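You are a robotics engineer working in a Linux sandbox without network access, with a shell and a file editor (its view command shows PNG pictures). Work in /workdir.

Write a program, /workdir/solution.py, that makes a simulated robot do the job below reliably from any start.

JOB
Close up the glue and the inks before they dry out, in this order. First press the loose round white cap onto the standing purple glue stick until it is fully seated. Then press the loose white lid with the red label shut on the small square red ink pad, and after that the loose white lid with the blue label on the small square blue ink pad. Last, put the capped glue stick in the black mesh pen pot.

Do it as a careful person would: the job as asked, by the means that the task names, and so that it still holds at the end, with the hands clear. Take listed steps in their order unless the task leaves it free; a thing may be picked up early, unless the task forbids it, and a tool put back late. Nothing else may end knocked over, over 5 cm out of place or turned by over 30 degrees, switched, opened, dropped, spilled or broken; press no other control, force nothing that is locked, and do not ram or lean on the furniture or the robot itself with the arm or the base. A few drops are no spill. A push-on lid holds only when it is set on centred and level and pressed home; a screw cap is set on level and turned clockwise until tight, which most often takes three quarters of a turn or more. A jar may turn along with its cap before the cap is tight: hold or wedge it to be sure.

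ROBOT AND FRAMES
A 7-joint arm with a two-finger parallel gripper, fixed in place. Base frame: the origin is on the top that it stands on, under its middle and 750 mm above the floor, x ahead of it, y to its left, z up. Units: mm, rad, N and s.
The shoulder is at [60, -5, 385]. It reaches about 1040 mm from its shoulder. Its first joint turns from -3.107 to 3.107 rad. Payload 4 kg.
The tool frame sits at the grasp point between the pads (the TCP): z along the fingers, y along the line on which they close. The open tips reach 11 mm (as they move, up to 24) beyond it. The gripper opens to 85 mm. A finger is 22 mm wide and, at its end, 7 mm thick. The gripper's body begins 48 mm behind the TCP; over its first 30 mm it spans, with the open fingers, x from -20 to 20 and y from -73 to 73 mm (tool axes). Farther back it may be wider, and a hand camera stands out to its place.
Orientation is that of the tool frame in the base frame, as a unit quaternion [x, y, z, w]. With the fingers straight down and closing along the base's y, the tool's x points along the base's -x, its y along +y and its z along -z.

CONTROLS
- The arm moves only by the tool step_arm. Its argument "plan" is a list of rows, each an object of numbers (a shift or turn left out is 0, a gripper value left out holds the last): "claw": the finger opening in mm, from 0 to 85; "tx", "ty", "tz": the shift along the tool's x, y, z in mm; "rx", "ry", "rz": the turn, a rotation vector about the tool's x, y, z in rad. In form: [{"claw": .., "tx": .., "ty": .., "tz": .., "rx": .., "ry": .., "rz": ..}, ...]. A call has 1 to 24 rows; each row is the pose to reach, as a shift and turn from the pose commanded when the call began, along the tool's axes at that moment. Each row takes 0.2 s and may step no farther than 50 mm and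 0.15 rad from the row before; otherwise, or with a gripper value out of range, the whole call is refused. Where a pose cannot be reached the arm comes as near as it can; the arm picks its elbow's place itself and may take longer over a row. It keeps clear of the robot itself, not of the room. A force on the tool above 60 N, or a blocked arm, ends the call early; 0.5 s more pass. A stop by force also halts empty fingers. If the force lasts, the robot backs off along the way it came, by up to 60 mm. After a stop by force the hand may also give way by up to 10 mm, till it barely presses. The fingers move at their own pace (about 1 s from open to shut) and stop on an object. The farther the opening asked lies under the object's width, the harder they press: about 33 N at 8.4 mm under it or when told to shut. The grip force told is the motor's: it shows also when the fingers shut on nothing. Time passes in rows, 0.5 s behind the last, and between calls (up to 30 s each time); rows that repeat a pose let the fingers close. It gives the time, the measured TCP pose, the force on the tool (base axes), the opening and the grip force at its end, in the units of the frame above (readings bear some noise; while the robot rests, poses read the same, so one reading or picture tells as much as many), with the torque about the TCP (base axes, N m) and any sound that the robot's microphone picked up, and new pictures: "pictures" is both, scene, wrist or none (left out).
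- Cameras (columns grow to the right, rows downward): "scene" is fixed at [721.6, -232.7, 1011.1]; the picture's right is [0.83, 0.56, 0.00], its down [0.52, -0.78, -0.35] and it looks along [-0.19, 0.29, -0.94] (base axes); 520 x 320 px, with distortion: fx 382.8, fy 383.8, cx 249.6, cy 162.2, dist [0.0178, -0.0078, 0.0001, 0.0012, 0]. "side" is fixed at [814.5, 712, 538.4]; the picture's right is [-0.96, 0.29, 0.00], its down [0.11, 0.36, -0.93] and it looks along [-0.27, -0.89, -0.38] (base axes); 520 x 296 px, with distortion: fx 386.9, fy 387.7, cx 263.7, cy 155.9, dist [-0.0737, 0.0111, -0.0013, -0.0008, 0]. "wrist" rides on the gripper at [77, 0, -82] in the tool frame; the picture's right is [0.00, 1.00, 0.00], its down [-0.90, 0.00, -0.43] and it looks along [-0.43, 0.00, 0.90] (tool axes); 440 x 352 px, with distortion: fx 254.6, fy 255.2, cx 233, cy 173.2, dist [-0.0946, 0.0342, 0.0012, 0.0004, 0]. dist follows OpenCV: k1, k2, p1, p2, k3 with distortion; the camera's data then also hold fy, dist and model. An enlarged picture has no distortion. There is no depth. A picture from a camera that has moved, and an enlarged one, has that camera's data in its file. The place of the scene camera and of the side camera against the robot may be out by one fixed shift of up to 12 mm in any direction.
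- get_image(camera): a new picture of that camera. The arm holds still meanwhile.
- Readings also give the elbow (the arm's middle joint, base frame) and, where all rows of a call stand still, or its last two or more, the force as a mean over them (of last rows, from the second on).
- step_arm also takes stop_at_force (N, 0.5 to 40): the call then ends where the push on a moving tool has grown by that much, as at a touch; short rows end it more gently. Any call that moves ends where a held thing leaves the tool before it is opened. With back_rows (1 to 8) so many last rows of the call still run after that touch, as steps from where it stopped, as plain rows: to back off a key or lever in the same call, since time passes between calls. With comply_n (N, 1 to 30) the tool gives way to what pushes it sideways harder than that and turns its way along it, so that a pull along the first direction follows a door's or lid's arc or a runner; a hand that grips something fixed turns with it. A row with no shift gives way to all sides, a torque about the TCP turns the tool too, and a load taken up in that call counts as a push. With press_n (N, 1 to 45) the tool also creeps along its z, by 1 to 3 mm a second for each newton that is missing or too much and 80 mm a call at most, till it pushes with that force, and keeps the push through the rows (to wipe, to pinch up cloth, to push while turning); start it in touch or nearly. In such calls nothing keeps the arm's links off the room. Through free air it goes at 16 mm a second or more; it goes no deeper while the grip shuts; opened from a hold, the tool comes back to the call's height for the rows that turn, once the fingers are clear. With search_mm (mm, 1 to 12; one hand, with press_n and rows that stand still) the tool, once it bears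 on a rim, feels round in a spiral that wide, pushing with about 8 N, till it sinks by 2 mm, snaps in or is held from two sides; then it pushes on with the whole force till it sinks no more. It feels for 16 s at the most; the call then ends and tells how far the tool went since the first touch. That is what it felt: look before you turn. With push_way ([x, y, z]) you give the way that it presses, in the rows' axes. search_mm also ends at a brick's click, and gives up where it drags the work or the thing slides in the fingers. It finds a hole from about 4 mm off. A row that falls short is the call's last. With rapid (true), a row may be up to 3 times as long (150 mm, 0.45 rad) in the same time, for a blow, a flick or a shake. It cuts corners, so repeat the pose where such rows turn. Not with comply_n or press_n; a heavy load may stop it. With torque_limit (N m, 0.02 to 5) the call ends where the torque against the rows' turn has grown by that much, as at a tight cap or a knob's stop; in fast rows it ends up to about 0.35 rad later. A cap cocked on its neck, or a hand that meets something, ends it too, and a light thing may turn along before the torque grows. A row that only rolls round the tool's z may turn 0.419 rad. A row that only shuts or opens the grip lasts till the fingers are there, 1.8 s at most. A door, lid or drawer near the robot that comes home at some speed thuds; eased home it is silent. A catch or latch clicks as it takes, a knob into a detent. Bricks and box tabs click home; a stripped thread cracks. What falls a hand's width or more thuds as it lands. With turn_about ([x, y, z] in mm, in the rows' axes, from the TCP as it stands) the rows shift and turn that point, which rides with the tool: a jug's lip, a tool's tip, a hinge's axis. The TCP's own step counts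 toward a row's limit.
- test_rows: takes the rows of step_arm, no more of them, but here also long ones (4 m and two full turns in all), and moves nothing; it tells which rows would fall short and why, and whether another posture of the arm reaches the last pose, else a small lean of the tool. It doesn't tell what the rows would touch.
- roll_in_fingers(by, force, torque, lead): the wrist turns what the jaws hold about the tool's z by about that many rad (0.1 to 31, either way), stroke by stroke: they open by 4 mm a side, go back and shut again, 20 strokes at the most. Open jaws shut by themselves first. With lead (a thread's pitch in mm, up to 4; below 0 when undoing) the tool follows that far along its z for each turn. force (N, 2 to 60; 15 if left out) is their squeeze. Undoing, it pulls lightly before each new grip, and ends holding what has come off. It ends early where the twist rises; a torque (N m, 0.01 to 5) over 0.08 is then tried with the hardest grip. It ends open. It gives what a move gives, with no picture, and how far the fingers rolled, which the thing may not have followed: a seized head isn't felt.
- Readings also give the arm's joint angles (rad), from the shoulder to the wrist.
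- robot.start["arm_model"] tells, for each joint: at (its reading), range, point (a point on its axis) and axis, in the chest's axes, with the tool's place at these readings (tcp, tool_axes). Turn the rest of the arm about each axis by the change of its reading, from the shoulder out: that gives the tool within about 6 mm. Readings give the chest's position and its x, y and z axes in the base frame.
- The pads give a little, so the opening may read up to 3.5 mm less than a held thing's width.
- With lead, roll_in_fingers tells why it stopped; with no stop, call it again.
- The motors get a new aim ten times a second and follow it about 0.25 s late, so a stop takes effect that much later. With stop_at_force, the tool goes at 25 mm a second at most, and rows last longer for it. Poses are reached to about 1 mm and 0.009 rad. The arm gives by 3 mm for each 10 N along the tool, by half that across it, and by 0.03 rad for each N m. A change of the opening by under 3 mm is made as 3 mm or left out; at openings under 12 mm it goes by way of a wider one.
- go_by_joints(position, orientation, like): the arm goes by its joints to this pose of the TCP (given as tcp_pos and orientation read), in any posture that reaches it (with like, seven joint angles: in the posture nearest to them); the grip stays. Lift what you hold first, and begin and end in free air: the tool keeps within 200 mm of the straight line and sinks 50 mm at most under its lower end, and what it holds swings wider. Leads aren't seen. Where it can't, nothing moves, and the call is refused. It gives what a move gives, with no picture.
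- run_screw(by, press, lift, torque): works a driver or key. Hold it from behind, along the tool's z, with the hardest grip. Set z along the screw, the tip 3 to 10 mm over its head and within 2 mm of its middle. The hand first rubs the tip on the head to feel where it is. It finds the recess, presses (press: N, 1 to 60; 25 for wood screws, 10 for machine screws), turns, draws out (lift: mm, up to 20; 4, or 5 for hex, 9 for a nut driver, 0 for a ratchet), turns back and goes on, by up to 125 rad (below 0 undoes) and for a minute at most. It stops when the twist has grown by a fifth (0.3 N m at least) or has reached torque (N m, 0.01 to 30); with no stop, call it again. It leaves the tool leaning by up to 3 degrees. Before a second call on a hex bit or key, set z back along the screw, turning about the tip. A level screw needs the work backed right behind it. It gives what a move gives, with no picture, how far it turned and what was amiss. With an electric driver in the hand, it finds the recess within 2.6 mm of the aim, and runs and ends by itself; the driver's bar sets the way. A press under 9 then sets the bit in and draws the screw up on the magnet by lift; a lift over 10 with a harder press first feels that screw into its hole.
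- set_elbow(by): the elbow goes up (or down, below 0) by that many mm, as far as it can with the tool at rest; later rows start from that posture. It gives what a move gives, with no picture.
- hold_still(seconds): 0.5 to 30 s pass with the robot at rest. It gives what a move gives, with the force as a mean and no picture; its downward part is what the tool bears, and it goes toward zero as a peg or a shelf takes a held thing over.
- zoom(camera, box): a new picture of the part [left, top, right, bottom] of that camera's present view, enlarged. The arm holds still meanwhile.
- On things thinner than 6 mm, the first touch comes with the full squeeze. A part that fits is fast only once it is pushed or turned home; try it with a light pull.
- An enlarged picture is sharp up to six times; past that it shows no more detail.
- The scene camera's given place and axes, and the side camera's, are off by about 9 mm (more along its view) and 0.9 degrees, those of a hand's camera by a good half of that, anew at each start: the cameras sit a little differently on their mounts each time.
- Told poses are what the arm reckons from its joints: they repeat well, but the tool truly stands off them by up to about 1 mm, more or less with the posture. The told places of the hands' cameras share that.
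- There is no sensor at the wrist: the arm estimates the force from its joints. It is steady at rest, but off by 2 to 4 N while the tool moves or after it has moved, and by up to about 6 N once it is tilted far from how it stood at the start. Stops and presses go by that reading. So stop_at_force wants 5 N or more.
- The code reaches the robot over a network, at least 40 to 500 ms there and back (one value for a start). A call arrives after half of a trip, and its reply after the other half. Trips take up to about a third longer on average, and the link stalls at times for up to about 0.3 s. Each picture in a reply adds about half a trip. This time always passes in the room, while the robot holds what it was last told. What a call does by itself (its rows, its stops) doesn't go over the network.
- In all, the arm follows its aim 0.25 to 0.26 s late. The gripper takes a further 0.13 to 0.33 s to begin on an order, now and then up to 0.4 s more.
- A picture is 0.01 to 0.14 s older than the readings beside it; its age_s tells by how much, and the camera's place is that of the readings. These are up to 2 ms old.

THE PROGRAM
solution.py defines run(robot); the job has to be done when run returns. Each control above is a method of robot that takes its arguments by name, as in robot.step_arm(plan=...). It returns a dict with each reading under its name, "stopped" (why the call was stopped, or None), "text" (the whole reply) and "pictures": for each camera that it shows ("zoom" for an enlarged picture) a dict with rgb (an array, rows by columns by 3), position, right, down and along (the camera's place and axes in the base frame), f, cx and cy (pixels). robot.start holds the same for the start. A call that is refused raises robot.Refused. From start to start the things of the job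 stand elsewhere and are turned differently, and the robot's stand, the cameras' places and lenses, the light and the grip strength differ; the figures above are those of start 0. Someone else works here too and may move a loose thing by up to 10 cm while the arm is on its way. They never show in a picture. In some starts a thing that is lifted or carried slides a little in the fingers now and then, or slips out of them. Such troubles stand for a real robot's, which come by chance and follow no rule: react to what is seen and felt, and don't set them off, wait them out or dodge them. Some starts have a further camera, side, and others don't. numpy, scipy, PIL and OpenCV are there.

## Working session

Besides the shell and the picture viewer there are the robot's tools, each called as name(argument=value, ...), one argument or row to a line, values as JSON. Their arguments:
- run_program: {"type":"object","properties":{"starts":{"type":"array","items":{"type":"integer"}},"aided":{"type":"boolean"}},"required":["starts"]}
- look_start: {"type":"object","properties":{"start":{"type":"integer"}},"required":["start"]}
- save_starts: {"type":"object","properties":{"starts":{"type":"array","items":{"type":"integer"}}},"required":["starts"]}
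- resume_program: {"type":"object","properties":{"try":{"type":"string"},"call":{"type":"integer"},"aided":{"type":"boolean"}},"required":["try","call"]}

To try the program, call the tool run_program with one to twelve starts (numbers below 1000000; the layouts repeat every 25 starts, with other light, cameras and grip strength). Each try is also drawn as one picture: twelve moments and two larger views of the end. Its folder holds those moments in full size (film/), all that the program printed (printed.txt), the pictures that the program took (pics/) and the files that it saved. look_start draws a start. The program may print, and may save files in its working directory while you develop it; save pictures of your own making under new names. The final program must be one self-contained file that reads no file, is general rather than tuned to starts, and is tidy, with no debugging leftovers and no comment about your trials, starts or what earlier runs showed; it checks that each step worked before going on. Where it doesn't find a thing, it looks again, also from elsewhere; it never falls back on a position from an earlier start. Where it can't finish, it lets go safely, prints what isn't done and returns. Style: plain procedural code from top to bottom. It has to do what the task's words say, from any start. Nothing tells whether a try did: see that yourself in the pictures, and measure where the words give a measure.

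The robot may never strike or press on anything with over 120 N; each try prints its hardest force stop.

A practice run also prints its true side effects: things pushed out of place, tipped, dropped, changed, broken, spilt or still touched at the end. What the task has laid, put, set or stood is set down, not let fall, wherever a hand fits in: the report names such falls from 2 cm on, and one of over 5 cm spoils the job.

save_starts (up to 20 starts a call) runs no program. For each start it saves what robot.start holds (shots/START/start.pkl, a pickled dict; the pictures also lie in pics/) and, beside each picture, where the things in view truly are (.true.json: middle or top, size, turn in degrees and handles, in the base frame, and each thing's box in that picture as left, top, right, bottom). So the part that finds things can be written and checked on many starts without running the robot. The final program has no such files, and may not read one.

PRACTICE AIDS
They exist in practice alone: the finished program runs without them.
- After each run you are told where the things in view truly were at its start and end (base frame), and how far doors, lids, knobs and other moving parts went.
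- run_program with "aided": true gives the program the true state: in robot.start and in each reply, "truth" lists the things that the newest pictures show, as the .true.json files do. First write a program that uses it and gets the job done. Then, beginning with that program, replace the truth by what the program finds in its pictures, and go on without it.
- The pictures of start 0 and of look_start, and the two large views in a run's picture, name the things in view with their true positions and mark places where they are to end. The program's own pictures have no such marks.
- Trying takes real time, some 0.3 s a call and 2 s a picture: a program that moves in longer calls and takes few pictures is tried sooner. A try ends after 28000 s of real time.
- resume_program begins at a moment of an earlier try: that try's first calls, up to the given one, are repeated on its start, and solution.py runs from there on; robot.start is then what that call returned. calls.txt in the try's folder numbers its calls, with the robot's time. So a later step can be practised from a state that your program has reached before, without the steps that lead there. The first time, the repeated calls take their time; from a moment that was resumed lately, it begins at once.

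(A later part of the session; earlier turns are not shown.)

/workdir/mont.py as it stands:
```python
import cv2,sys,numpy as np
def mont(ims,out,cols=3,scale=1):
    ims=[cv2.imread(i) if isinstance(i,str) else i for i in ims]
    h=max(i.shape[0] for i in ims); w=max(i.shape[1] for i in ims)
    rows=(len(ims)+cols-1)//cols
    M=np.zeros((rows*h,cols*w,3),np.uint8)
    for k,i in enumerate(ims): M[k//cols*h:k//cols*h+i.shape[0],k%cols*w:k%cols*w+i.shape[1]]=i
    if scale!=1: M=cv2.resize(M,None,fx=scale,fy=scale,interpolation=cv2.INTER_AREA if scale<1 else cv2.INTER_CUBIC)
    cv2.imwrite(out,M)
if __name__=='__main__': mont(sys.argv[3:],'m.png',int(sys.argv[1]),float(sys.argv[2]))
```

run_program(
  starts=[6,8,10],
  aided=true,
)

```text
start 6: the program ran to its end; ended at 217 s after 199 calls; force stops 0; side effects: none; picture: runs/005_start6/film.png
truly, at the start (base frame, mm): purple glue stick middle [473.0, 93.0, 44.0], turned 167.0 degrees; red ink pad middle [508.0, 188.0, 10.0], turned 115.0 degrees; blue ink pad middle [501.0, -85.0, 10.0], turned -135.0 degrees; pen pot middle [269.0, 178.0, 49.0], turned -87.0 degrees; blue ink pad lid middle [610.0, 10.0, 6.0], turned 0.0 degrees; purple glue stick cap middle [390.0, 100.0, 15.0], turned 0.0 degrees; red ink pad lid middle [620.0, 150.0, 6.0], turned 0.0 degrees; small acrylic block middle [470.0, 286.0, 12.0], turned 5.0 degrees; stamp scrubbing pad middle [760.0, 220.0, 7.0], turned 0.0 degrees
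truly, at the end (base frame, mm): purple glue stick middle [473.0, 93.0, 44.0], turned 167.0 degrees; red ink pad middle [508.0, 188.0, 10.0], turned 115.0 degrees; blue ink pad middle [501.0, -85.0, 10.0], turned -135.0 degrees; pen pot middle [269.0, 178.0, 49.0], turned -87.0 degrees; blue ink pad lid middle [610.0, 10.0, 6.0], turned 0.0 degrees; purple glue stick cap middle [390.0, 100.0, 15.0], turned 0.0 degrees; red ink pad lid middle [620.0, 150.0, 6.0], turned 0.0 degrees; small acrylic block middle [470.0, 286.0, 12.0], turned 5.0 degrees; white card scrap middle [339.0, 283.0, 0.0], its own corners [[285.0, 241.0, 0.0], [393.0, 241.0, 0.0], [394.0, 325.0, 0.0], [286.0, 325.0, 0.0]], 100% lying open; stamp scrubbing pad middle [760.0, 220.0, 7.0], turned 0.0 degrees; dog stamp middle [451.0, 372.0, 19.0], turned 0.0 degrees; large acrylic block middle [453.0, 373.0, 9.0], turned -180.0 degrees; black ink pad middle [553.0, 380.0, 11.0], turned -19.0 degrees
truly, parts that move: stamp case lid turns from 0 (shut) to 178 (open) degrees: -0 at the start, -0 to -0 on the way, -0 at the end; stamping platform lid turns from 0 (shut) to 180 (open) degrees: -0.3 at the start, -0.3 to -0.3 on the way, -0.3 at the end
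[-0.616, 1.375, -2.04, 1.503, 1.391, 2.046, 3.058]
grip 4.0 [541.4, -19.2, 310.9] F [0.7, -1.5, -0.7] w 85.0 0.1 None []
h 5.2 [541.4, -19.2, 311.0] F [0.8, -1.6, -0.7] w 85.0 0.1 None []
grip 7.2 [541.4, -19.2, 310.9] F [0.8, -1.5, -0.6] w 60.5 0.1 None []
h 8.3 [541.4, -19.2, 311.0] F [0.7, -1.4, -0.6] w 60.5 0.1 None []
grip 10.2 [541.4, -19.2, 310.9] F [0.9, -1.5, -0.8] w 30.4 0.0 None []
h 11.3 [541.4, -19.2, 310.9] F [0.9, -1.5, -0.6] w 30.4 0.1 None []
grip 13.2 [541.4, -19.2, 310.9] F [0.6, -1.5, -0.7] w 0.0 32.1 None []
h 14.3 [541.4, -19.2, 310.9] F [0.7, -1.5, -0.6] w 0.0 31.8 None []
grip 16.8 [541.4, -19.4, 311.5] F [1.0, -1.2, -0.8] w 85.0 0.0 None []
still [[500.4, -0.6, 250.8], [500.5, -0.5, 250.8], [500.5, -0.5, 250.7], [500.5, -0.5, 250.7], [500.5, -0.5, 250.7], [500.5, -0.5, 250.7], [500.5, -0.5, 250.7], [500.5, -0.5, 250.7], [500.5, -0.5, 250.7], [500.5, -0.5, 250.7]]
x.1 [[500.5, -0.5, 250.7], [500.5, -0.5, 250.7], [500.5, -0.5, 250.7], [500.5, -0.5, 250.7], [500.5, -0.5, 250.7], [500.5, -0.5, 250.7], [500.5, -0.5, 250.7], [500.5, -0.5, 250.7], [500.5, -0.5, 250.7], [501.7, -0.7, 250.7]]
y+-.5 [[501.8, 0.3, 250.7], [501.7, 0.3, 250.7], [501.7, 0.3, 250.7], [501.8, 0.3, 250.7], [501.7, 0.3, 250.7], [501.7, 0.3, 250.7], [501.8, 0.3, 250.7], [501.8, 0.3, 250.7], [501.7, 0.3, 250.7], [501.7, 0.3, 250.7]]
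z+-3 [[501.7, 0.1, 247.8], [501.4, 0.0, 251.0], [501.4, -0.2, 247.5], [501.3, -0.2, 250.7], [501.6, -0.4, 247.6], [501.3, -0.6, 250.6], [501.5, -0.3, 247.6], [501.4, -0.5, 250.9], [501.4, -0.3, 247.1], [501.4, -0.3, 251.3]]
z+-3 wait [[501.5, -0.5, 247.6], [501.5, -0.6, 250.6], [501.3, -0.4, 247.5], [501.4, -0.3, 251.1], [501.4, -0.4, 247.8], [501.5, -0.2, 250.7], [501.5, -0.1, 247.5], [501.3, 0.1, 250.6], [501.3, -0.3, 247.9], [501.2, -0.2, 250.4]]
z-1 [[501.1, -0.2, 249.0], [501.0, -0.2, 248.1], [501.0, -0.1, 248.0], [501.4, -0.0, 246.8], [501.6, -0.1, 245.8], [501.4, -0.2, 244.3], [501.4, -0.3, 243.6], [501.1, 0.0, 242.3], [501.3, 0.1, 241.0], [501.4, -0.4, 240.3]]

start 8: the program ran to its end; ended at 203 s after 199 calls; force stops 0; side effects: none; picture: runs/005_start8/film.png
truly, at the start (base frame, mm): purple glue stick middle [581.0, 42.0, 44.0], turned 55.0 degrees; red ink pad middle [319.0, 157.0, 10.0], turned -99.0 degrees; blue ink pad middle [405.0, -102.0, 10.0], turned -134.0 degrees; pen pot middle [280.0, -31.0, 49.0], turned 88.0 degrees; blue ink pad lid middle [660.0, 10.0, 6.0], turned 0.0 degrees; purple glue stick cap middle [440.0, 100.0, 15.0], turned 0.0 degrees; red ink pad lid middle [670.0, 150.0, 6.0], turned 0.0 degrees
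truly, at the end (base frame, mm): purple glue stick middle [581.0, 42.0, 44.0], turned 55.0 degrees; red ink pad middle [319.0, 157.0, 10.0], turned -99.0 degrees; blue ink pad middle [405.0, -102.0, 10.0], turned -134.0 degrees; pen pot middle [280.0, -31.0, 49.0], turned 88.0 degrees; purple glue stick cap middle [440.0, 100.0, 15.0], turned 0.0 degrees; blue ink pad lid middle [660.0, 10.0, 6.0], turned 0.0 degrees; red ink pad lid middle [670.0, 150.0, 6.0], turned 0.0 degrees; small acrylic block middle [520.0, 286.0, 12.0], turned 5.0 degrees; white card scrap middle [389.0, 283.0, 0.0], its own corners [[335.0, 241.0, 0.0], [443.0, 241.0, 0.0], [444.0, 325.0, 0.0], [336.0, 325.0, 0.0]], 100% lying open; dog stamp middle [501.0, 372.0, 19.0], turned 0.0 degrees; large acrylic block middle [503.0, 373.0, 9.0], turned -180.0 degrees; stamp scrubbing pad middle [810.0, 220.0, 7.0], turned 0.0 degrees
truly, parts that move: stamp case lid turns from 0 (shut) to 178 (open) degrees: -0 at the start, -0 to -0 on the way, -0 at the end; stamping platform lid turns from 0 (shut) to 180 (open) degrees: -0.3 at the start, -0.3 to -0.3 on the way, -0.3 at the end
[0.538, 1.239, 2.047, 1.478, -1.244, 2.051, -3.061]
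grip 3.7 [538.6, -57.8, 346.0] F [-0.3, -1.2, -0.3] w 85.1 0.1 None []
h 4.8 [538.6, -57.8, 346.1] F [-0.2, -1.1, -0.3] w 85.1 0.0 None []
grip 6.4 [538.6, -57.8, 346.1] F [-0.3, -1.1, -0.3] w 60.5 0.2 None []
h 7.5 [538.6, -57.8, 346.1] F [-0.2, -1.2, -0.3] w 60.5 0.0 None []
grip 9.1 [538.6, -57.8, 346.1] F [-0.2, -1.2, -0.2] w 30.4 0.1 None []
h 10.2 [538.6, -57.8, 346.1] F [-0.2, -1.1, -0.3] w 30.4 0.0 None []
grip 11.7 [538.6, -57.8, 346.0] F [-0.2, -1.2, -0.3] w 0.0 25.5 None []
h 12.8 [538.6, -57.8, 346.0] F [-0.2, -1.1, -0.3] w 0.0 25.9 None []
grip 14.9 [538.6, -57.8, 346.0] F [-0.2, -1.1, -0.3] w 85.1 0.1 None []
still [[498.7, 0.4, 251.1], [498.7, 0.4, 251.0], [498.7, 0.4, 251.0], [498.7, 0.4, 251.0], [498.7, 0.4, 251.0], [498.7, 0.4, 251.0], [498.7, 0.4, 251.0], [498.7, 0.4, 251.0], [498.7, 0.4, 251.0], [498.7, 0.4, 251.0]]
x.1 [[498.7, 0.4, 251.0], [498.7, 0.4, 251.0], [498.7, 0.4, 251.0], [499.8, -0.1, 251.2], [499.7, -0.0, 251.1], [499.7, -0.0, 251.1], [499.7, -0.0, 251.1], [499.7, -0.0, 251.1], [499.7, -0.0, 251.1], [500.3, 0.8, 251.1]]
y+-.5 [[500.2, 0.8, 251.2], [500.2, 0.7, 251.2], [500.2, 0.8, 251.2], [500.2, 0.8, 251.2], [500.2, 0.7, 251.2], [500.2, 0.8, 251.2], [500.2, 0.8, 251.2], [500.2, 0.7, 251.2], [500.2, 0.8, 251.2], [500.2, 0.8, 251.2]]
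z+-3 [[500.2, 0.8, 247.5], [499.9, 0.7, 251.3], [499.9, 0.7, 247.8], [500.0, 0.7, 250.7], [499.9, 0.7, 247.5], [499.8, 0.7, 251.5], [500.1, 0.5, 248.0], [500.0, 0.8, 250.8], [499.9, 0.8, 248.1], [500.1, 0.6, 250.7]]
z+-3 wait [[500.3, 0.8, 248.0], [500.3, 0.5, 251.0], [500.4, 0.7, 247.9], [500.0, 0.5, 251.0], [500.1, 0.6, 247.7], [500.3, 0.7, 251.0], [500.2, 0.6, 247.5], [500.1, 0.6, 251.1], [500.2, 0.6, 248.0], [500.1, 0.5, 250.5]]
z-1 [[500.2, 0.5, 249.6], [500.4, 0.6, 248.5], [500.4, 0.6, 248.6], [500.1, 0.8, 247.5], [500.2, 0.8, 246.1], [500.1, 0.7, 245.2], [500.0, 0.8, 244.0], [500.0, 0.7, 242.7], [499.9, 1.0, 241.7], [499.8, 1.0, 240.8]]

start 10: the program ran to its end; ended at 231 s after 199 calls; force stops 0; side effects: none; picture: runs/005_start10/film.png
truly, at the start (base frame, mm): purple glue stick middle [417.0, 351.0, 44.0], turned 82.0 degrees; red ink pad middle [286.0, 518.0, 10.0], turned -144.0 degrees; blue ink pad middle [431.0, 433.0, 10.0], turned -29.0 degrees; pen pot middle [72.0, 283.0, 49.0], turned 75.0 degrees; purple glue stick cap middle [276.0, 417.0, 15.0], turned 45.0 degrees; blue ink pad lid middle [495.0, 509.0, 6.0], turned 45.0 degrees; red ink pad lid middle [403.0, 615.0, 6.0], turned 45.0 degrees
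truly, at the end (base frame, mm): purple glue stick middle [417.0, 351.0, 44.0], turned 82.0 degrees; red ink pad middle [286.0, 518.0, 10.0], turned -144.0 degrees; blue ink pad middle [431.0, 433.0, 10.0], turned -29.0 degrees; pen pot middle [72.0, 283.0, 49.0], turned 75.0 degrees
truly, parts that move: stamp case lid turns from 0 (shut) to 178 (open) degrees: -0 at the start, -0 to -0 on the way, -0 at the end; stamping platform lid turns from 0 (shut) to 180 (open) degrees: -0.3 at the start, -0.3 to -0.3 on the way, -0.3 at the end
[0.194, 1.297, -2.032, 1.414, 1.346, 2.047, 3.061]
grip 4.6 [413.3, 338.1, 344.8] F [-1.1, -0.4, 1.3] w 85.1 0.0 None []
h 5.8 [413.3, 338.1, 344.8] F [-1.2, -0.8, 1.5] w 85.1 0.1 None []
grip 7.9 [413.3, 338.1, 344.8] F [-1.3, -0.6, 1.4] w 60.4 0.1 None []
h 9.1 [413.3, 338.1, 344.8] F [-1.1, -0.6, 1.3] w 60.4 0.2 None []
grip 11.2 [413.3, 338.1, 344.8] F [-1.1, -0.7, 1.5] w 30.4 0.1 None []
h 12.4 [413.3, 338.1, 344.8] F [-1.1, -0.6, 1.4] w 30.4 0.1 None []
grip 14.3 [413.3, 338.1, 344.8] F [-1.2, -0.6, 1.4] w 0.0 20.3 None []
h 15.5 [413.3, 338.1, 344.8] F [-1.1, -0.6, 1.5] w 0.0 20.3 None []
grip 18.0 [413.3, 338.1, 344.8] F [-1.3, -0.7, 1.4] w 85.1 0.1 None []
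still [[501.7, 2.3, 249.8], [501.7, 2.3, 249.8], [501.7, 2.4, 249.8], [501.7, 2.3, 249.8], [501.7, 2.3, 249.8], [501.7, 2.4, 249.8], [501.7, 2.3, 249.8], [501.7, 2.4, 249.8], [501.7, 2.4, 249.8], [501.7, 2.3, 249.8]]
x.1 [[501.7, 2.3, 249.8], [501.7, 2.4, 249.8], [501.7, 2.3, 249.8], [501.7, 2.3, 249.8], [502.4, 1.5, 249.8], [502.4, 1.6, 249.9], [502.4, 1.6, 249.9], [502.4, 1.6, 249.9], [502.4, 1.6, 249.9], [503.1, 2.3, 249.9]]
y+-.5 [[503.1, 2.2, 249.9], [503.1, 2.2, 249.9], [503.1, 2.2, 249.9], [503.1, 2.2, 249.9], [503.1, 2.2, 249.9], [503.1, 2.2, 249.9], [503.1, 2.2, 249.9], [503.1, 2.2, 249.9], [503.1, 2.2, 249.9], [503.1, 2.2, 249.9]]
z+-3 [[503.1, 1.9, 246.7], [503.0, 2.2, 250.5], [502.9, 2.1, 246.9], [502.9, 2.1, 250.3], [502.8, 2.0, 246.9], [502.6, 2.1, 249.7], [503.0, 2.2, 247.0], [503.0, 1.9, 250.3], [502.9, 1.8, 246.4], [502.8, 1.6, 249.6]]
z+-3 wait [[502.8, 1.8, 246.7], [503.1, 2.0, 249.9], [502.9, 1.8, 247.1], [502.7, 1.8, 249.6], [502.7, 1.7, 247.0], [502.8, 1.8, 249.9], [502.8, 1.6, 247.0], [502.6, 1.7, 250.1], [502.9, 1.7, 246.7], [502.7, 1.8, 250.2]]
z-1 [[502.3, 1.7, 249.1], [502.4, 1.6, 247.8], [502.4, 1.6, 246.7], [503.2, 2.3, 245.7], [503.2, 2.3, 244.9], [503.1, 2.3, 243.7], [503.3, 2.2, 242.7], [503.0, 2.4, 241.6], [502.9, 2.4, 241.5], [503.2, 2.3, 240.3]]
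```

```bash
cd /workdir; ls runs/005_start6; cat > v1.py <<'E'
import pickle,cv2,numpy as np
from mont import mont
D=pickle.load(open('runs/005_start8/data.pkl','rb'))
for i,l in enumerate(D['L']): print(i,l['tag'],l['pic']['f'],end='; ')
mont([l['pic']['rgb'][...,::-1].copy() for l in D['L'][:10]],'m.png',4,0.9)
E
python3 v1.py
```

```text
calls.txt
data.pkl
film
film.png
pics
printed.txt
solution.py
0 ('fingers', 85, 'full') 254.6; 1 ('fingers', 85, -1) 945.5; 2 ('fingers', 85, 1) 946.2; 3 ('fingers', 60, 'full') 254.6; 4 ('fingers', 60, -1) 957.9; 5 ('fingers', 60, 1) 957.9; 6 ('fingers', 30, 'full') 254.6; 7 ('fingers', 30, 0) 716.8; 8 ('fingers', 0, 'full') 254.6; 9 ('fingers', 0, 0) 716.8; 10 ('red ink pad lid', 'full') 254.6; 11 ('red ink pad lid', 'zoom') 804.2; 12 ('red ink pad lid', 'full') 254.6; 13 ('red ink pad lid', 'zoom') 804.2; 14 ('red ink pad lid', 'full') 254.6; 15 ('red ink pad lid', 'zoom') 879.8; 16 ('red ink pad lid', 'full') 254.6; 17 ('red ink pad lid', 'zoom') 854.6; 18 ('red ink pad', 'full') 254.6; 19 ('red ink pad', 'zoom') 885.3; 20 ('red ink pad', 'full') 254.6; 21 ('red ink pad', 'zoom') 885.3; 22 ('red ink pad', 'full') 254.6; 23 ('red ink pad', 'zoom') 880.6; 24 ('red ink pad', 'full') 254.6; 25 ('red ink pad', 'zoom') 859.0; 26 ('purple glue stick cap', 'full') 254.6; 27 ('purple glue stick cap', 'zoom') 1484.5; 28 ('purple glue stick cap', 'full') 254.6; 29 ('purple glue stick cap', 'zoom') 1484.5; 30 ('purple glue stick cap', 'full') 254.6; 31 ('purple glue stick cap', 'zoom') 1475.6; 32 ('purple glue stick cap', 'full') 254.6; 33 ('purple glue stick cap', 'zoom') 1449.5; 34 ('purple glue stick', 'full') 254.6; 35 ('purple glue stick', 'zoom') 734.8; 36 ('purple glue stick', 'full') 254.6; 37 ('purple glue stick', 'zoom') 736.1; 38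 ('purple glue stick', 'full') 254.6; 39 ('purple glue stick', 'zoom') 732.6; 40 ('purple glue stick', 'full') 254.6; 41 ('purple glue stick', 'zoom') 723.1; 42 ('blue ink pad lid', 'full') 254.6; 43 ('blue ink pad lid', 'zoom') 885.3; 44 ('blue ink pad lid', 'full') 254.6; 45 ('blue ink pad lid', 'zoom') 885.1; 46 ('blue ink pad lid', 'full') 254.6; 47 ('blue ink pad lid', 'zoom') 879.8; 48 ('blue ink pad', 'full') 254.6; 49 ('blue ink pad', 'zoom') 885.3; 50 ('blue ink pad', 'full') 254.6; 51 ('blue ink pad', 'zoom') 885.3; 52 ('blue ink pad', 'full') 254.6; 53 ('blue ink pad', 'zoom') 880.6; 54 ('pen pot', 'full') 254.6; 55 ('pen pot', 'zoom') 479.9; 56 ('pen pot', 'full') 254.6; 57 ('pen pot', 'zoom') 481.4; 58 ('pen pot', 'full') 254.6; 59 ('pen pot', 'zoom') 478.3; 
```

View /workdir/m.png

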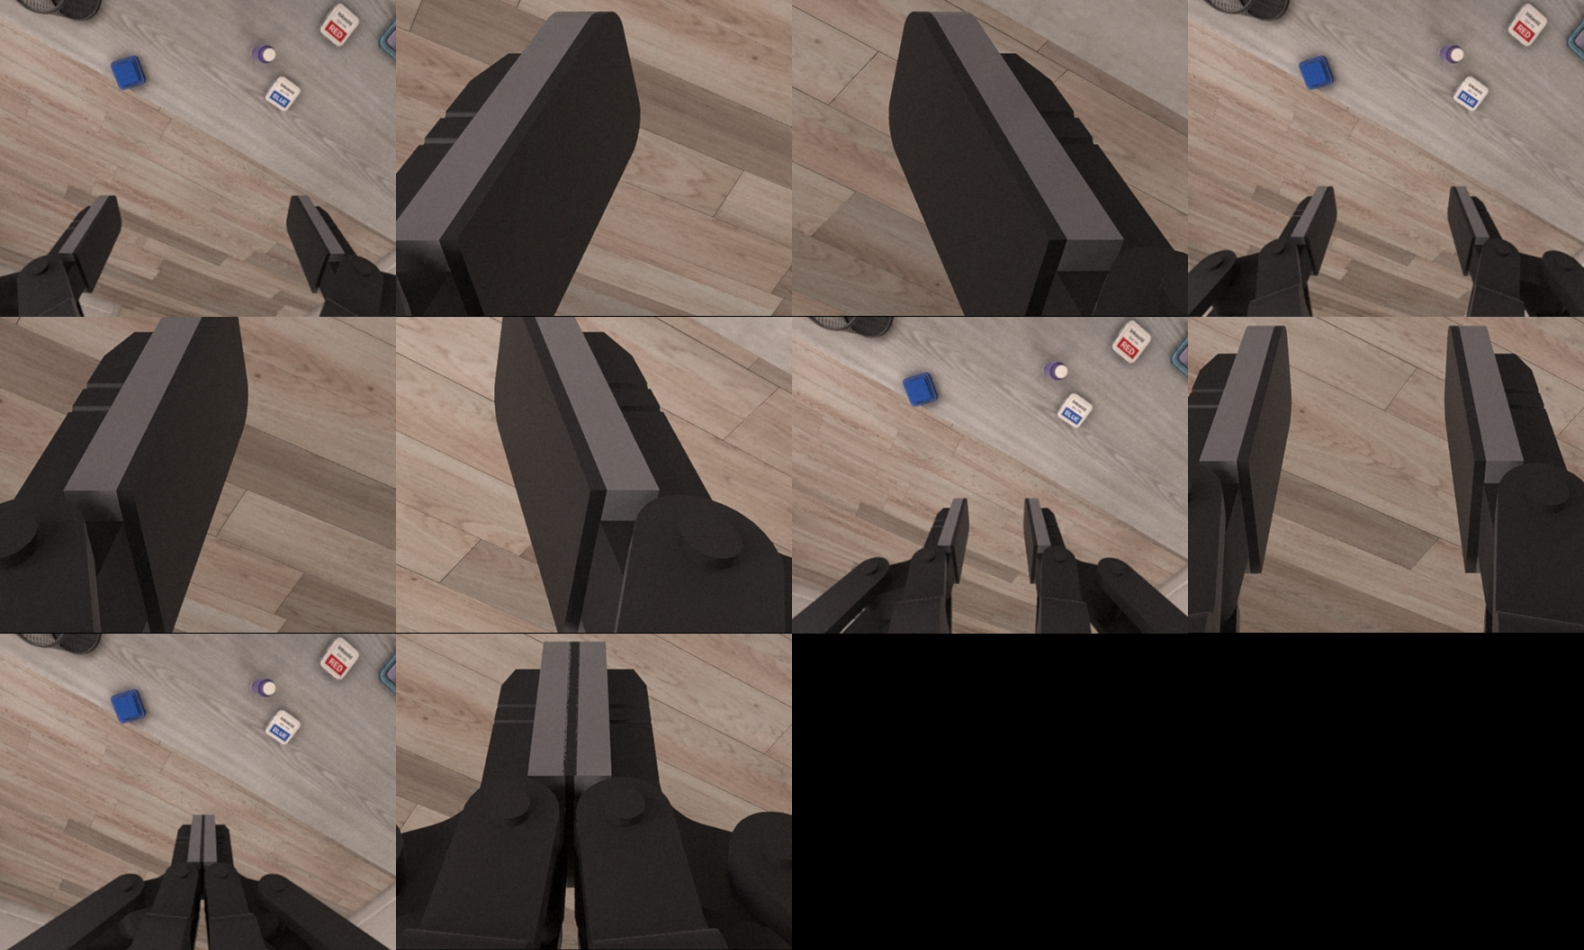

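```bash
cd /workdir; cat > v1.py <<'E'
import pickle,cv2,numpy as np
from mont import mont
D=pickle.load(open('runs/005_start8/data.pkl','rb'))
E=pickle.load(open('runs/005_start10/data.pkl','rb'))
mont([X['L'][i]['pic']['rgb'][...,::-1].copy() for X,ii in ((D,(11,19,27,35,17,49,33,41)),(E,(43,25,29,55))) for i in ii],'m.png',4,0.9)
E
python3 v1.py
```

```text
(no output)
```

View /workdir/m.png

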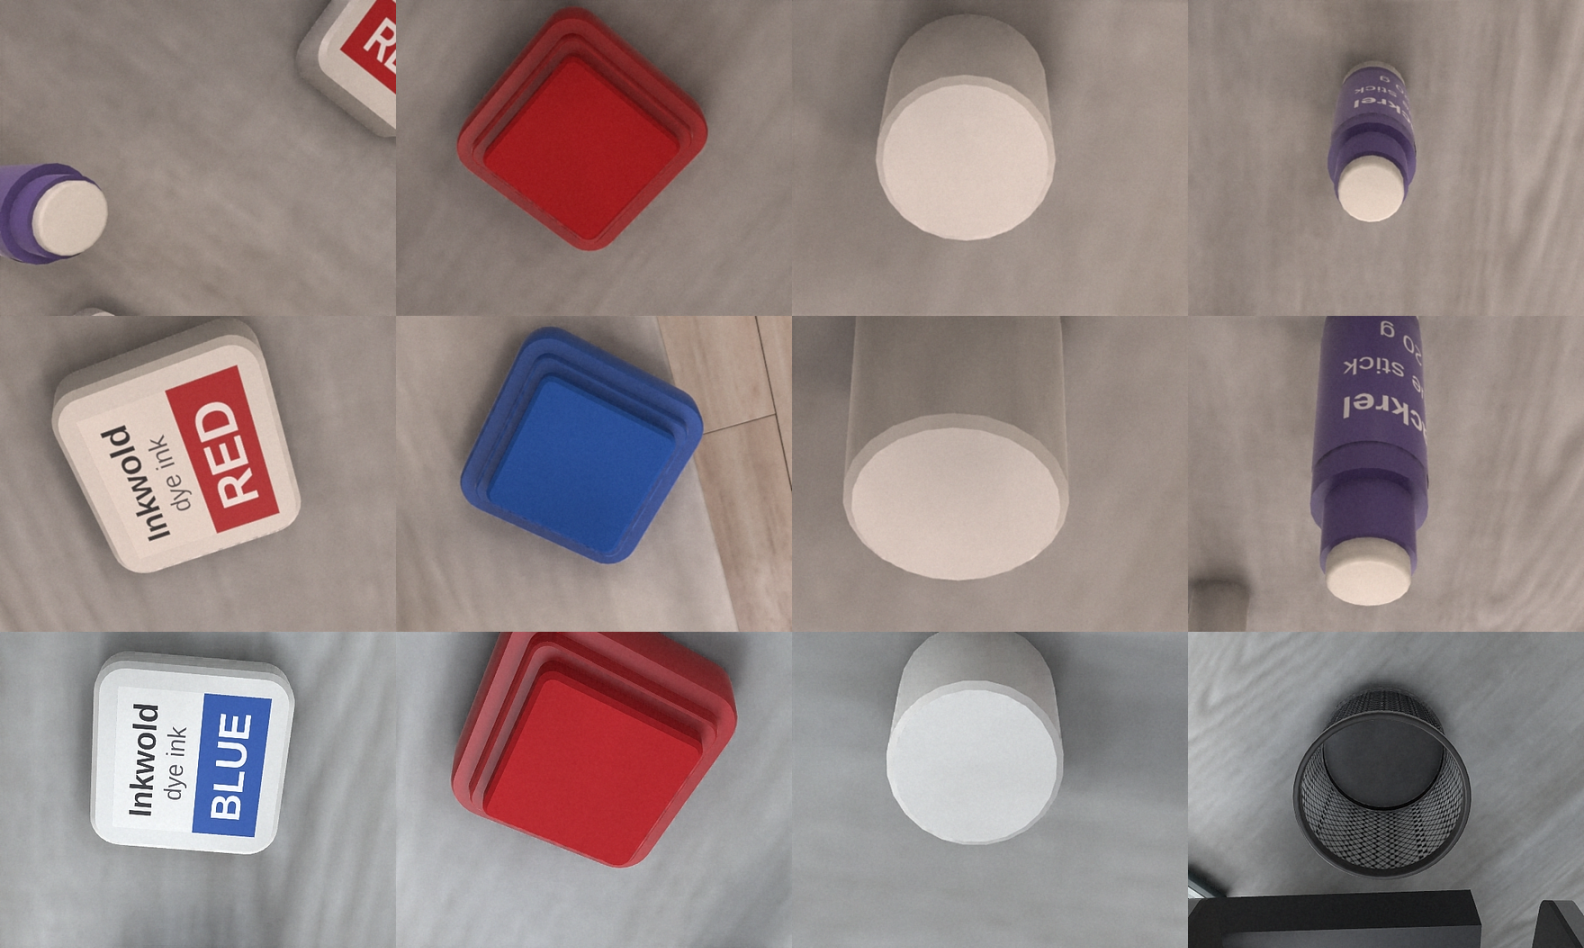

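```bash
cd /workdir; cat > ba.py <<'E'
import pickle,cv2,numpy as np,sys
from scipy.spatial.transform import Rotation as Rot
from scipy.optimize import least_squares
from mont import mont
def axes(c): 
    A=np.c_[c['right'],c['down'],c['along']]; u,_,v=np.linalg.svd(A); return u@v
def project(c,P):
    q=(P-c['p'])@c['A']; x=q[...,0]/q[...,2]; y=q[...,1]/q[...,2]
    if 'dist' in c:
        k1,k2,p1,p2,k3=c['dist']; r=x*x+y*y; k=1+r*(k1+r*(k2+r*k3))
        x,y=x*k+2*p1*x*y+p2*(r+2*x*x),y*k+p1*(r+2*y*y)+2*p2*x*y
    return np.stack([c['cx']+c['f']*x,c['cy']+c.get('fy',c['f'])*y],-1)
def ring_template(round_):
    if round_:
        a=np.arange(48)*np.pi/24; return np.zeros((48,2)),np.c_[np.cos(a),np.sin(a)]
    C=[];N=[]
    for k in range(4):
        M=Rot.from_rotvec([0,0,k*np.pi/2]).as_matrix()[:2,:2]
        for t in np.linspace(-.9,.9,10): C.append(M@[1,t]);N.append(M@[1,0])
        for a in np.radians([22.5,45,67.5]): C.append(M@[1,1]);N.append(M@[np.cos(a),np.sin(a)])
    return np.array(C),np.array(N)
# rings: (half size, corner radius, z)
def inside(rings,Q,eps=0.15):
    a,r,z=np.array(rings).T; z=np.maximum.accumulate(z)+np.arange(len(z))*1e-4
    A=np.interp(Q[...,2],z,a);R=np.interp(Q[...,2],z,r)
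    d=np.abs(Q[...,:2])-(A-R)[...,None]
    return (np.linalg.norm(np.maximum(d,0),axis=-1)<R-eps)&(Q[...,2]>z[0]+eps)&(Q[...,2]<z[-1]-eps)
def points(rings,marks,eye,rnd):
    C,N=ring_template(rnd);P=[];T=[]
    for a,r,z in rings:
        P.append(np.c_[C*(a-r)+N*r,np.full(len(C),z)]);T.append(np.c_[-N[:,1],N[:,0],0*N[:,0]])
    for (a,r,z),(a2,r2,z2) in zip(rings,rings[1:]):
        if rnd:
            d=np.hypot(*eye[:2]);b=np.arctan2(eye[1],eye[0])
            for s in(-1,1):
                t=np.linspace(.1,.9,8);rr=r+(r2-r)*t;an=b+s*np.arccos(np.clip(rr/d,0,1))
                P.append(np.c_[rr*np.cos(an),rr*np.sin(an),z+(z2-z)*t]);T.append(np.tile([0,0,1.],(8,1)))
    for p,q in marks:
        p=np.array(p);q=np.array(q);t=np.linspace(.06,.94,14)[:,None];P.append(p+(q-p)*t);T.append(np.tile((q-p)/np.linalg.norm(q-p),(14,1)))
    return np.vstack(P),np.vstack(T)
def valid(rings,marks,eye,rnd):
    P,T=points(rings,marks,eye,rnd);d=eye-P;d/=np.linalg.norm(d,axis=1)[:,None]
    ok=~inside(rings,P[:,None]+d[:,None]*np.array([.4,.8,1.5,2.5,4,6,9,13,18,24,32,42,55,70])[:,None],0.05).any(1)
    n=len(ring_template(rnd)[0]);k=n*len(rings)
    if rnd:
        for (a,r,z),(a2,r2,z2) in zip(rings,rings[1:]):
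            if z2-z<5 or np.hypot(*eye[:2])<r+3: ok[k:k+16]=False
            k+=16
    return ok
def lid(d): return [(d[0],d[1],0),(d[0],d[1],d[2]),(d[3],d[4],d[5])],[((x0,y0,d[10]),(x1,y1,d[10])) for (x0,y0),(x1,y1) in [((d[6],d[7]),(d[8],d[7])),((d[8],d[7]),(d[8],d[9])),((d[8],d[9]),(d[6],d[9])),((d[6],d[9]),(d[6],d[7]))]]
def pad(d): return [(d[0],d[1],d[14]),(d[0],d[1],d[2]),(d[3],d[4],d[5]),(d[6],d[7],d[5]),(d[6],d[7],d[8]),(d[9],d[10],d[8]),(d[9],d[10],d[11]),(d[12],d[15],d[13])],[]
def cap(d): return [(d[0],d[0],0),(d[0],d[0],d[1]),(d[2],d[2],d[3])],[]
def stick(d): return [(r,r,z) for r,z in [(d[0],0),(d[0],d[1]),(d[2],d[1]),(d[2],d[3]),(d[4],d[3]),(d[4],d[5]),(d[6],d[5]),(d[6],d[7]),(d[8],d[9])]],[]
DIM={'lid':[25,8,10.8,23.8,6.8,12,-18.5,-18.5,18.5,0,12.1],'pad':[25,8,11,24,7,12,22,5,16,19,3,19.3,18.3,20,1,2.3],'cap':[12.5,28,11.5,29],'stick':[12,9,12.5,68,10.5,82,9,86,8,87]}
FUN={'lid':lid,'pad':pad,'cap':cap,'stick':stick}
KIND={'red ink pad lid':'lid','blue ink pad lid':'lid','red ink pad':'pad','blue ink pad':'pad','purple glue stick cap':'cap','purple glue stick':'stick'}
def camera(pic,h):
    A=axes(pic);c={k:pic[k] for k in('f','cx','cy','fy','dist') if k in pic};c['p']=pic['position']+A@h[:3];c['A']=A@Rot.from_rotvec(h[3:]).as_matrix();return c
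def profiles(img,uv,n,R):
    s=np.arange(-R,R+.01,.5);t=np.c_[-n[:,1],n[:,0]];acc=0
    for o in(-3,-1.5,0,1.5,3):
        xy=(uv[:,None]+n[:,None]*s[None,:,None]+o*t[:,None]).astype(np.float32)
        acc=acc+cv2.remap(img,xy[...,0],xy[...,1],cv2.INTER_LINEAR,borderMode=cv2.BORDER_REPLICATE)/5
    return s,np.linalg.norm(np.gradient(acc,.5,axis=1),axis=2)
def world(o,P): return P@Rot.from_rotvec([0,0,o[3]]).as_matrix().T+o[:3]
def local(o,p): return Rot.from_rotvec([0,0,o[3]]).as_matrix().T@(p-o[:3])
def draw(pic,uv,k=2):
    im=cv2.resize(pic['rgb'][...,::-1].copy(),None,fx=k,fy=k,interpolation=cv2.INTER_CUBIC)
    for u,v in uv: cv2.circle(im,(int((u+.5)*k*8-4),int((v+.5)*k*8-4)),8,(0,255,0),-1,cv2.LINE_AA,3)
    return im
def sift_handeye(D):
    L=[l for l in D['L'] if l['tag'][1]=='full']
    sift=cv2.SIFT_create(contrastThreshold=0.01);F=[]
    for l in L:
        g=cv2.resize(cv2.cvtColor(l['pic']['rgb'],cv2.COLOR_RGB2GRAY),None,fx=2,fy=2,interpolation=cv2.INTER_CUBIC);m=np.full(g.shape,255,np.uint8);m[420:]=0
        k,d=sift.detectAndCompute(g,m);F.append(((np.array([q.pt for q in k])+.5)/2-.5,d))
    def rays(pic,uv):
        K=np.array([[pic['f'],0,pic['cx']],[0,pic['fy'],pic['cy']],[0,0,1]]);x=cv2.undistortPoints(uv[:,None].astype(float),K,pic['dist'])[:,0];return np.c_[x,np.ones(len(x))]
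    M=[];bf=cv2.BFMatcher()
    for i in range(len(L)):
        for j in range(i):
            m=[a for a,b in bf.knnMatch(F[i][1],F[j][1],k=2) if a.distance<.7*b.distance]
            if len(m)>5: M.append((i,j,rays(L[i]['pic'],F[i][0][[a.queryIdx for a in m]]),rays(L[j]['pic'],F[j][0][[a.trainIdx for a in m]])))
    def res(h):
        out=[];C=[camera(l['pic'],h) for l in L]
        for i,j,a,b in M:
            da=a@C[i]['A'].T;db=b@C[j]['A'].T;n=np.cross(da,db);n/=np.linalg.norm(n,axis=1)[:,None];out.append(n@(C[i]['p']-C[j]['p']))
        return np.concatenate(out)
    h=np.zeros(6)
    for sc in(3,1,.3): h=least_squares(res,h,loss='cauchy',f_scale=sc,x_scale=[1,1,1,.005,.005,.005]).x
    r=res(h);print('sift',h.round(4),len(r),np.median(abs(r)));return h
if __name__=='__main__':
    H={}
    for n in(6,8,10): H[n]=sift_handeye(pickle.load(open(f'runs/005_start{n}/data.pkl','rb')))
    pickle.dump(H,open('H.pkl','wb'))
    ims=[]
    D=pickle.load(open(f'runs/005_start10/data.pkl','rb'))
    for i in(11,17,19,25,27,35):
        l=D['L'][i];name=l['tag'][0];k=KIND[name];t=D['T'][name];o=np.r_[t['centre'][:2],0,np.radians(t['yaw'])];c=camera(l['pic'],H[10]);eye=local(o,c['p'])
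        a=(*FUN[k](DIM[k]),eye,k in('cap','stick'));P,T=points(*a);ims.append(draw(l['pic'],project(c,world(o,P[valid(*a)]))))
    mont(ims,'m.png',3,.6)
E
time python3 ba.py
```

```text
sift [ 7.0610e-01 -4.6580e-01 -7.7949e+00 -5.7000e-03 -6.5000e-03  5.9000e-03] 4541 24.408182993320246
sift [ 3.7113e+00  3.9002e+00  3.5914e+00 -4.4000e-03  2.5000e-03  2.0000e-04] 5156 1.9939396918533698
sift [ 2.8591e+00  8.4734e+00  6.4750e-01 -9.0000e-04  2.1000e-03 -5.4000e-03] 7473 29.61329249778096
real	0m37.329s
user	1m9.105s
sys	0m1.002s
```

View /workdir/m.png

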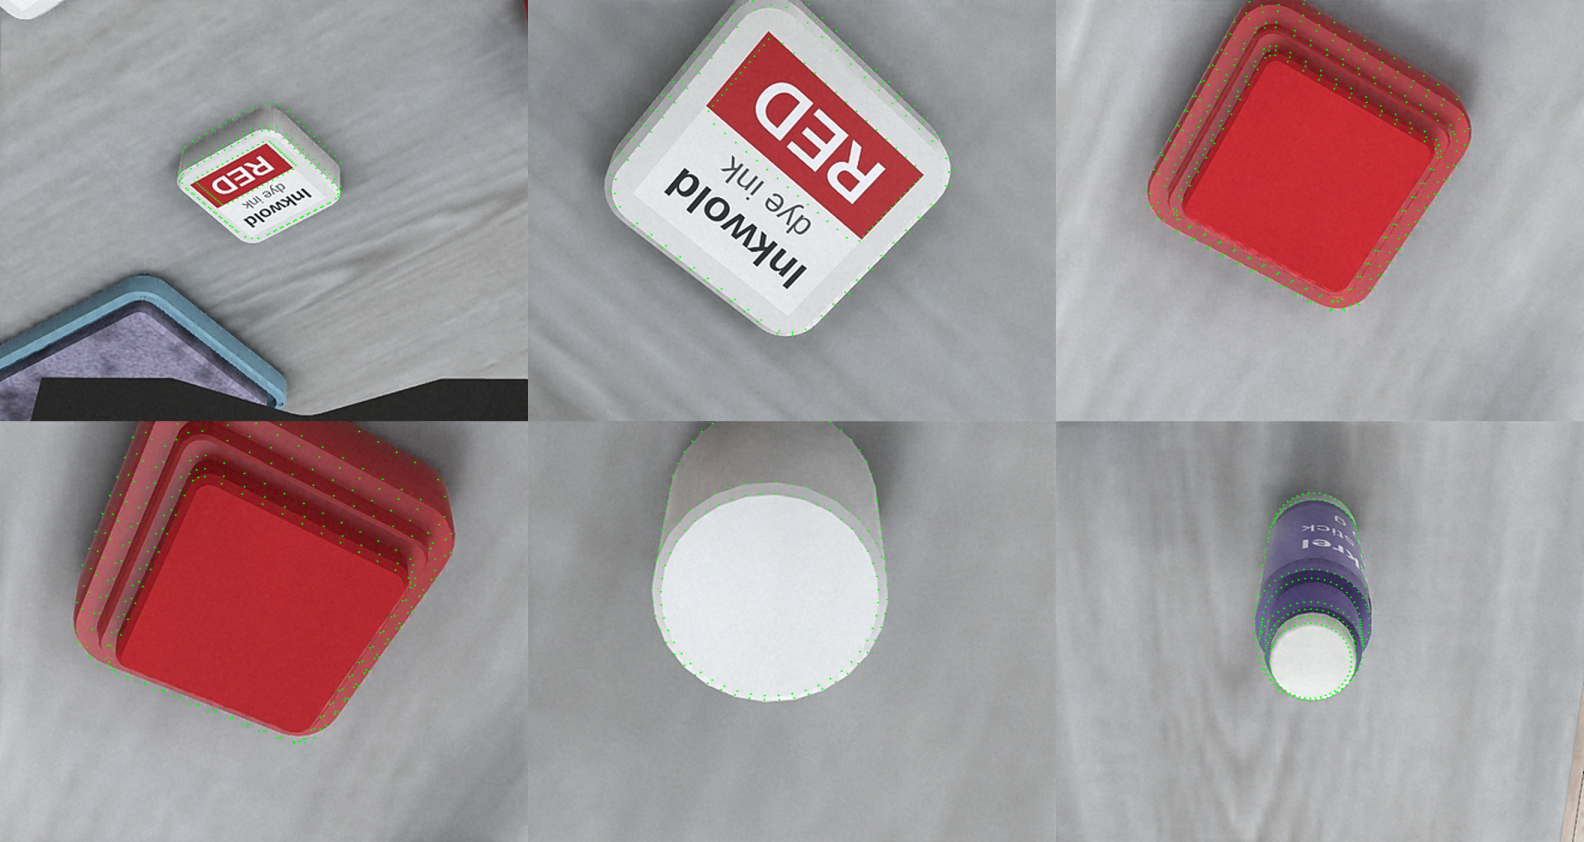

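```bash
cd /workdir; cat > ba2.py <<'E'
from ba import *
from scipy.sparse import lil_matrix
H=pickle.load(open('H.pkl','rb'))
DIM['lid']=[25,8,10.8,23.8,6.8,12,-19,-19,19,-1.5,12.1]
views=[];objs={}
for n in(6,8,10):
    D=pickle.load(open(f'runs/005_start{n}/data.pkl','rb'))
    for l in D['L']:
        if l['tag'][1]=='zoom' and l['tag'][0] in KIND:
            name=l['tag'][0];t=D['T'][name];o=np.r_[t['centre'][:2],0,np.radians(t['yaw'])]
            uv=project(camera(l['pic'],H[n]),o[:3]+[0,0,t['size'][2]/2])
            if not(100<uv[0]<340 and 80<uv[1]<270): continue
            objs[n,name]=o;views.append(dict(n=n,name=name,k=KIND[name],pic=l['pic'],img=cv2.GaussianBlur(l['pic']['rgb'].astype(np.float32),(0,0),.7),e=np.zeros(3)))
x0=[];sg=[];ix={}
def add(key,v,s): ix[key]=slice(len(x0),len(x0)+len(v));x0.extend(v);sg.extend(s*np.ones(len(v)))
for n in H: add(n,H[n],np.r_[3,3,3,.005,.005,.005])
for k,o in objs.items(): add(k,o,np.r_[1,1,.6,.02])
for k in DIM:
    s=np.ones(len(DIM[k]))*.5;add(k,DIM[k],s)
for i,v in enumerate(views): add(('v',i),np.zeros(3),.3)
x0=np.array(x0,float);sg=np.array(sg);x=x0.copy()
for k,j in(('lid',0),('pad',0),('lid',5),('pad',13),('cap',3),('stick',9)): sg[ix[k].start+j]=.03 if j==0 else .1
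def pts(x,i,ok=None):
    v=views[i];c=camera(v['pic'],x[ix[v['n']]]);c['p']=c['p']+x[ix['v',i]];o=x[ix[v['n'],v['name']]]
    a=(*FUN[v['k']](x[ix[v['k']]]),local(o,c['p']),v['k'] in('cap','stick'));P,T=points(*a)
    uv=project(c,world(o,P))
    if ok is not None: return uv[ok]
    ok=valid(*a)&(uv>6).all(1)&(uv<np.array(v['pic']['rgb'].shape[1::-1])-7).all(1)
    t=project(c,world(o,P+T*.1))-uv;t/=np.linalg.norm(t,axis=1)[:,None]
    return ok,uv[ok],np.c_[-t[ok,1],t[ok,0]]
# per-view 2-D search for a first association
offs=[]
for it,R in enumerate([0,3,3,2.5,2,2,1.5,1.5,1.5]):
    M=[]
    for i,v in enumerate(views):
        ok,uv,nn=pts(x,i)
        if it<2:
            s,G=profiles(v['img'],uv,nn,22);G=G/(G+4);g=np.mgrid[-14:14.1:.5,-14:14.1:.5].reshape(2,-1).T
            sc=G[np.arange(len(uv)),np.rint((g@nn.T+22)*2).astype(int)].sum(1);uv=uv+g[sc.argmax()]
        s,G=profiles(v['img'],uv,nn,(R or 2.5)+1);j=np.clip((G*np.exp(-.5*(s/(R or 2.5))**2)).argmax(1),1,len(s)-2);q=np.arange(len(j))
        a,b,c=G[q,j-1],G[q,j],G[q,j+1];d=s[j]+.25*np.clip((a-c)/np.minimum(a-2*b+c,-1e-6),-2,2);w=b**2/(b**2+9)*(b>=np.maximum(a,c)*.9)
        M.append((ok,uv+nn*d[:,None],nn,w))
    Hs=np.diag(1/sg**2);gs=(x0-x)/sg**2;rs=[]
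    for i,(ok,tg,nn,w) in enumerate(M):
        v=views[i];cols=np.r_[ix[v['n']],ix[v['n'],v['name']],ix[v['k']],ix['v',i]];u0=pts(x,i,ok);r=((tg-u0)*nn).sum(1);J=[]
        for cidx in cols:
            y=x.copy();y[cidx]+=1e-4;J.append(((pts(y,i,ok)-u0)*nn).sum(1)/1e-4)
        J=np.array(J).T;ww=w/(1+(r/(8 if it<1 else 2 if it<3 else .8))**2)/10
        Hs[np.ix_(cols,cols)]+=J.T@(J*ww[:,None]);gs[cols]+=J.T@(r*ww);rs.append(np.median(abs(r[w>.5])))
    x+=np.linalg.solve(Hs,gs);print(it,np.median(rs).round(2),np.max(rs).round(2))
np.set_printoptions(suppress=True,linewidth=200)
for k in ix:
    if not(isinstance(k,tuple) and k[0]=='v'): print(k,x[ix[k]].round(4 if isinstance(k,int) else 2),(x-x0)[ix[k]].round(2) if isinstance(k,tuple) else '')
print(np.std([x[ix['v',i]] for i in range(len(views))],0))
pickle.dump({n:x[ix[n]] for n in H},open('H2.pkl','wb'))
sel=[i for i,v in enumerate(views) if v['n']==10];sel=[sel[j] for j in(3,5,7,10,12,15)]
mont([draw(views[i]['pic'],pts(x,i)[1]) for i in sel],'m.png',3,.6)
E
time python3 ba2.py
```

```text
0 2.1 6.33
1 0.75 2.2
2 0.42 1.62
3 0.37 1.49
4 0.35 1.24
5 0.28 1.0
6 0.26 0.7
7 0.26 0.65
8 0.26 0.59
6 [ 0.2922  1.3914 -8.0288  0.0022 -0.0059  0.0064] 
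8 [ 3.5725  4.0188  3.5711 -0.0033  0.002   0.0005] 
10 [ 2.4313  8.3837  1.0334  0.0003  0.0035 -0.0055] 
(6, 'red ink pad lid') [619.83 149.82  -0.02   0.  ] [-0.17 -0.18 -0.02  0.  ]
(6, 'red ink pad') [507.49 186.88  -0.79   2.01] [-0.51 -1.12 -0.79 -0.  ]
(6, 'purple glue stick cap') [389.5   99.36   0.03   0.  ] [-0.5  -0.64  0.03  0.  ]
(6, 'purple glue stick') [472.6   92.32   0.11   2.91] [-0.4  -0.68  0.11  0.  ]
(6, 'blue ink pad lid') [609.5    9.25  -0.08  -0.  ] [-0.5  -0.75 -0.08 -0.  ]
(6, 'blue ink pad') [500.39 -85.56   0.    -2.36] [-0.61 -0.56  0.   -0.  ]
(8, 'red ink pad lid') [669.89 150.03  -0.12   0.  ] [-0.11  0.03 -0.12  0.  ]
(8, 'red ink pad') [319.12 156.86  -0.35  -1.73] [ 0.12 -0.14 -0.35 -0.  ]
(8, 'purple glue stick cap') [439.98  99.99   0.07   0.  ] [-0.02 -0.01  0.07  0.  ]
(8, 'purple glue stick') [580.95  42.06   0.15   0.96] [-0.05  0.06  0.15  0.  ]
(8, 'blue ink pad lid') [659.94  10.17  -0.03   0.  ] [-0.06  0.17 -0.03  0.  ]
(8, 'blue ink pad') [ 405.13 -101.75   -0.32   -2.34] [ 0.13  0.25 -0.32 -0.  ]
(10, 'red ink pad lid') [403.26 615.96   0.35   0.79] [0.26 0.96 0.35 0.  ]
(10, 'red ink pad') [286.55 518.81  -0.15  -2.51] [ 0.55  0.81 -0.15  0.01]
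(10, 'purple glue stick cap') [275.91 417.37   0.06   0.79] [-0.09  0.37  0.06  0.  ]
(10, 'purple glue stick') [417.3  350.89   0.17   1.43] [ 0.3  -0.11  0.17  0.  ]
(10, 'blue ink pad lid') [495.23 509.52   0.06   0.79] [0.23 0.52 0.06 0.  ]
(10, 'blue ink pad') [430.68 433.59  -0.27  -0.51] [-0.32  0.59 -0.27 -0.01]
lid [ 25.01   8.1   10.52  23.51   6.68  12.02 -18.95 -18.94  18.94  -2.26  12.18] 
pad [24.98  8.15 10.83 24.41  7.32 12.48 21.99  5.18 16.95 18.74  2.99 19.4  18.03 19.86  1.86  2.83] 
cap [12.48 28.   11.45 29.01] 
stick [12.05  9.43 12.42 67.9   9.75 81.88  8.4  86.27  8.03 86.99] 
[0.11453648 0.10945409 0.04812194]
real	0m7.563s
user	0m8.642s
sys	0m0.232s
```

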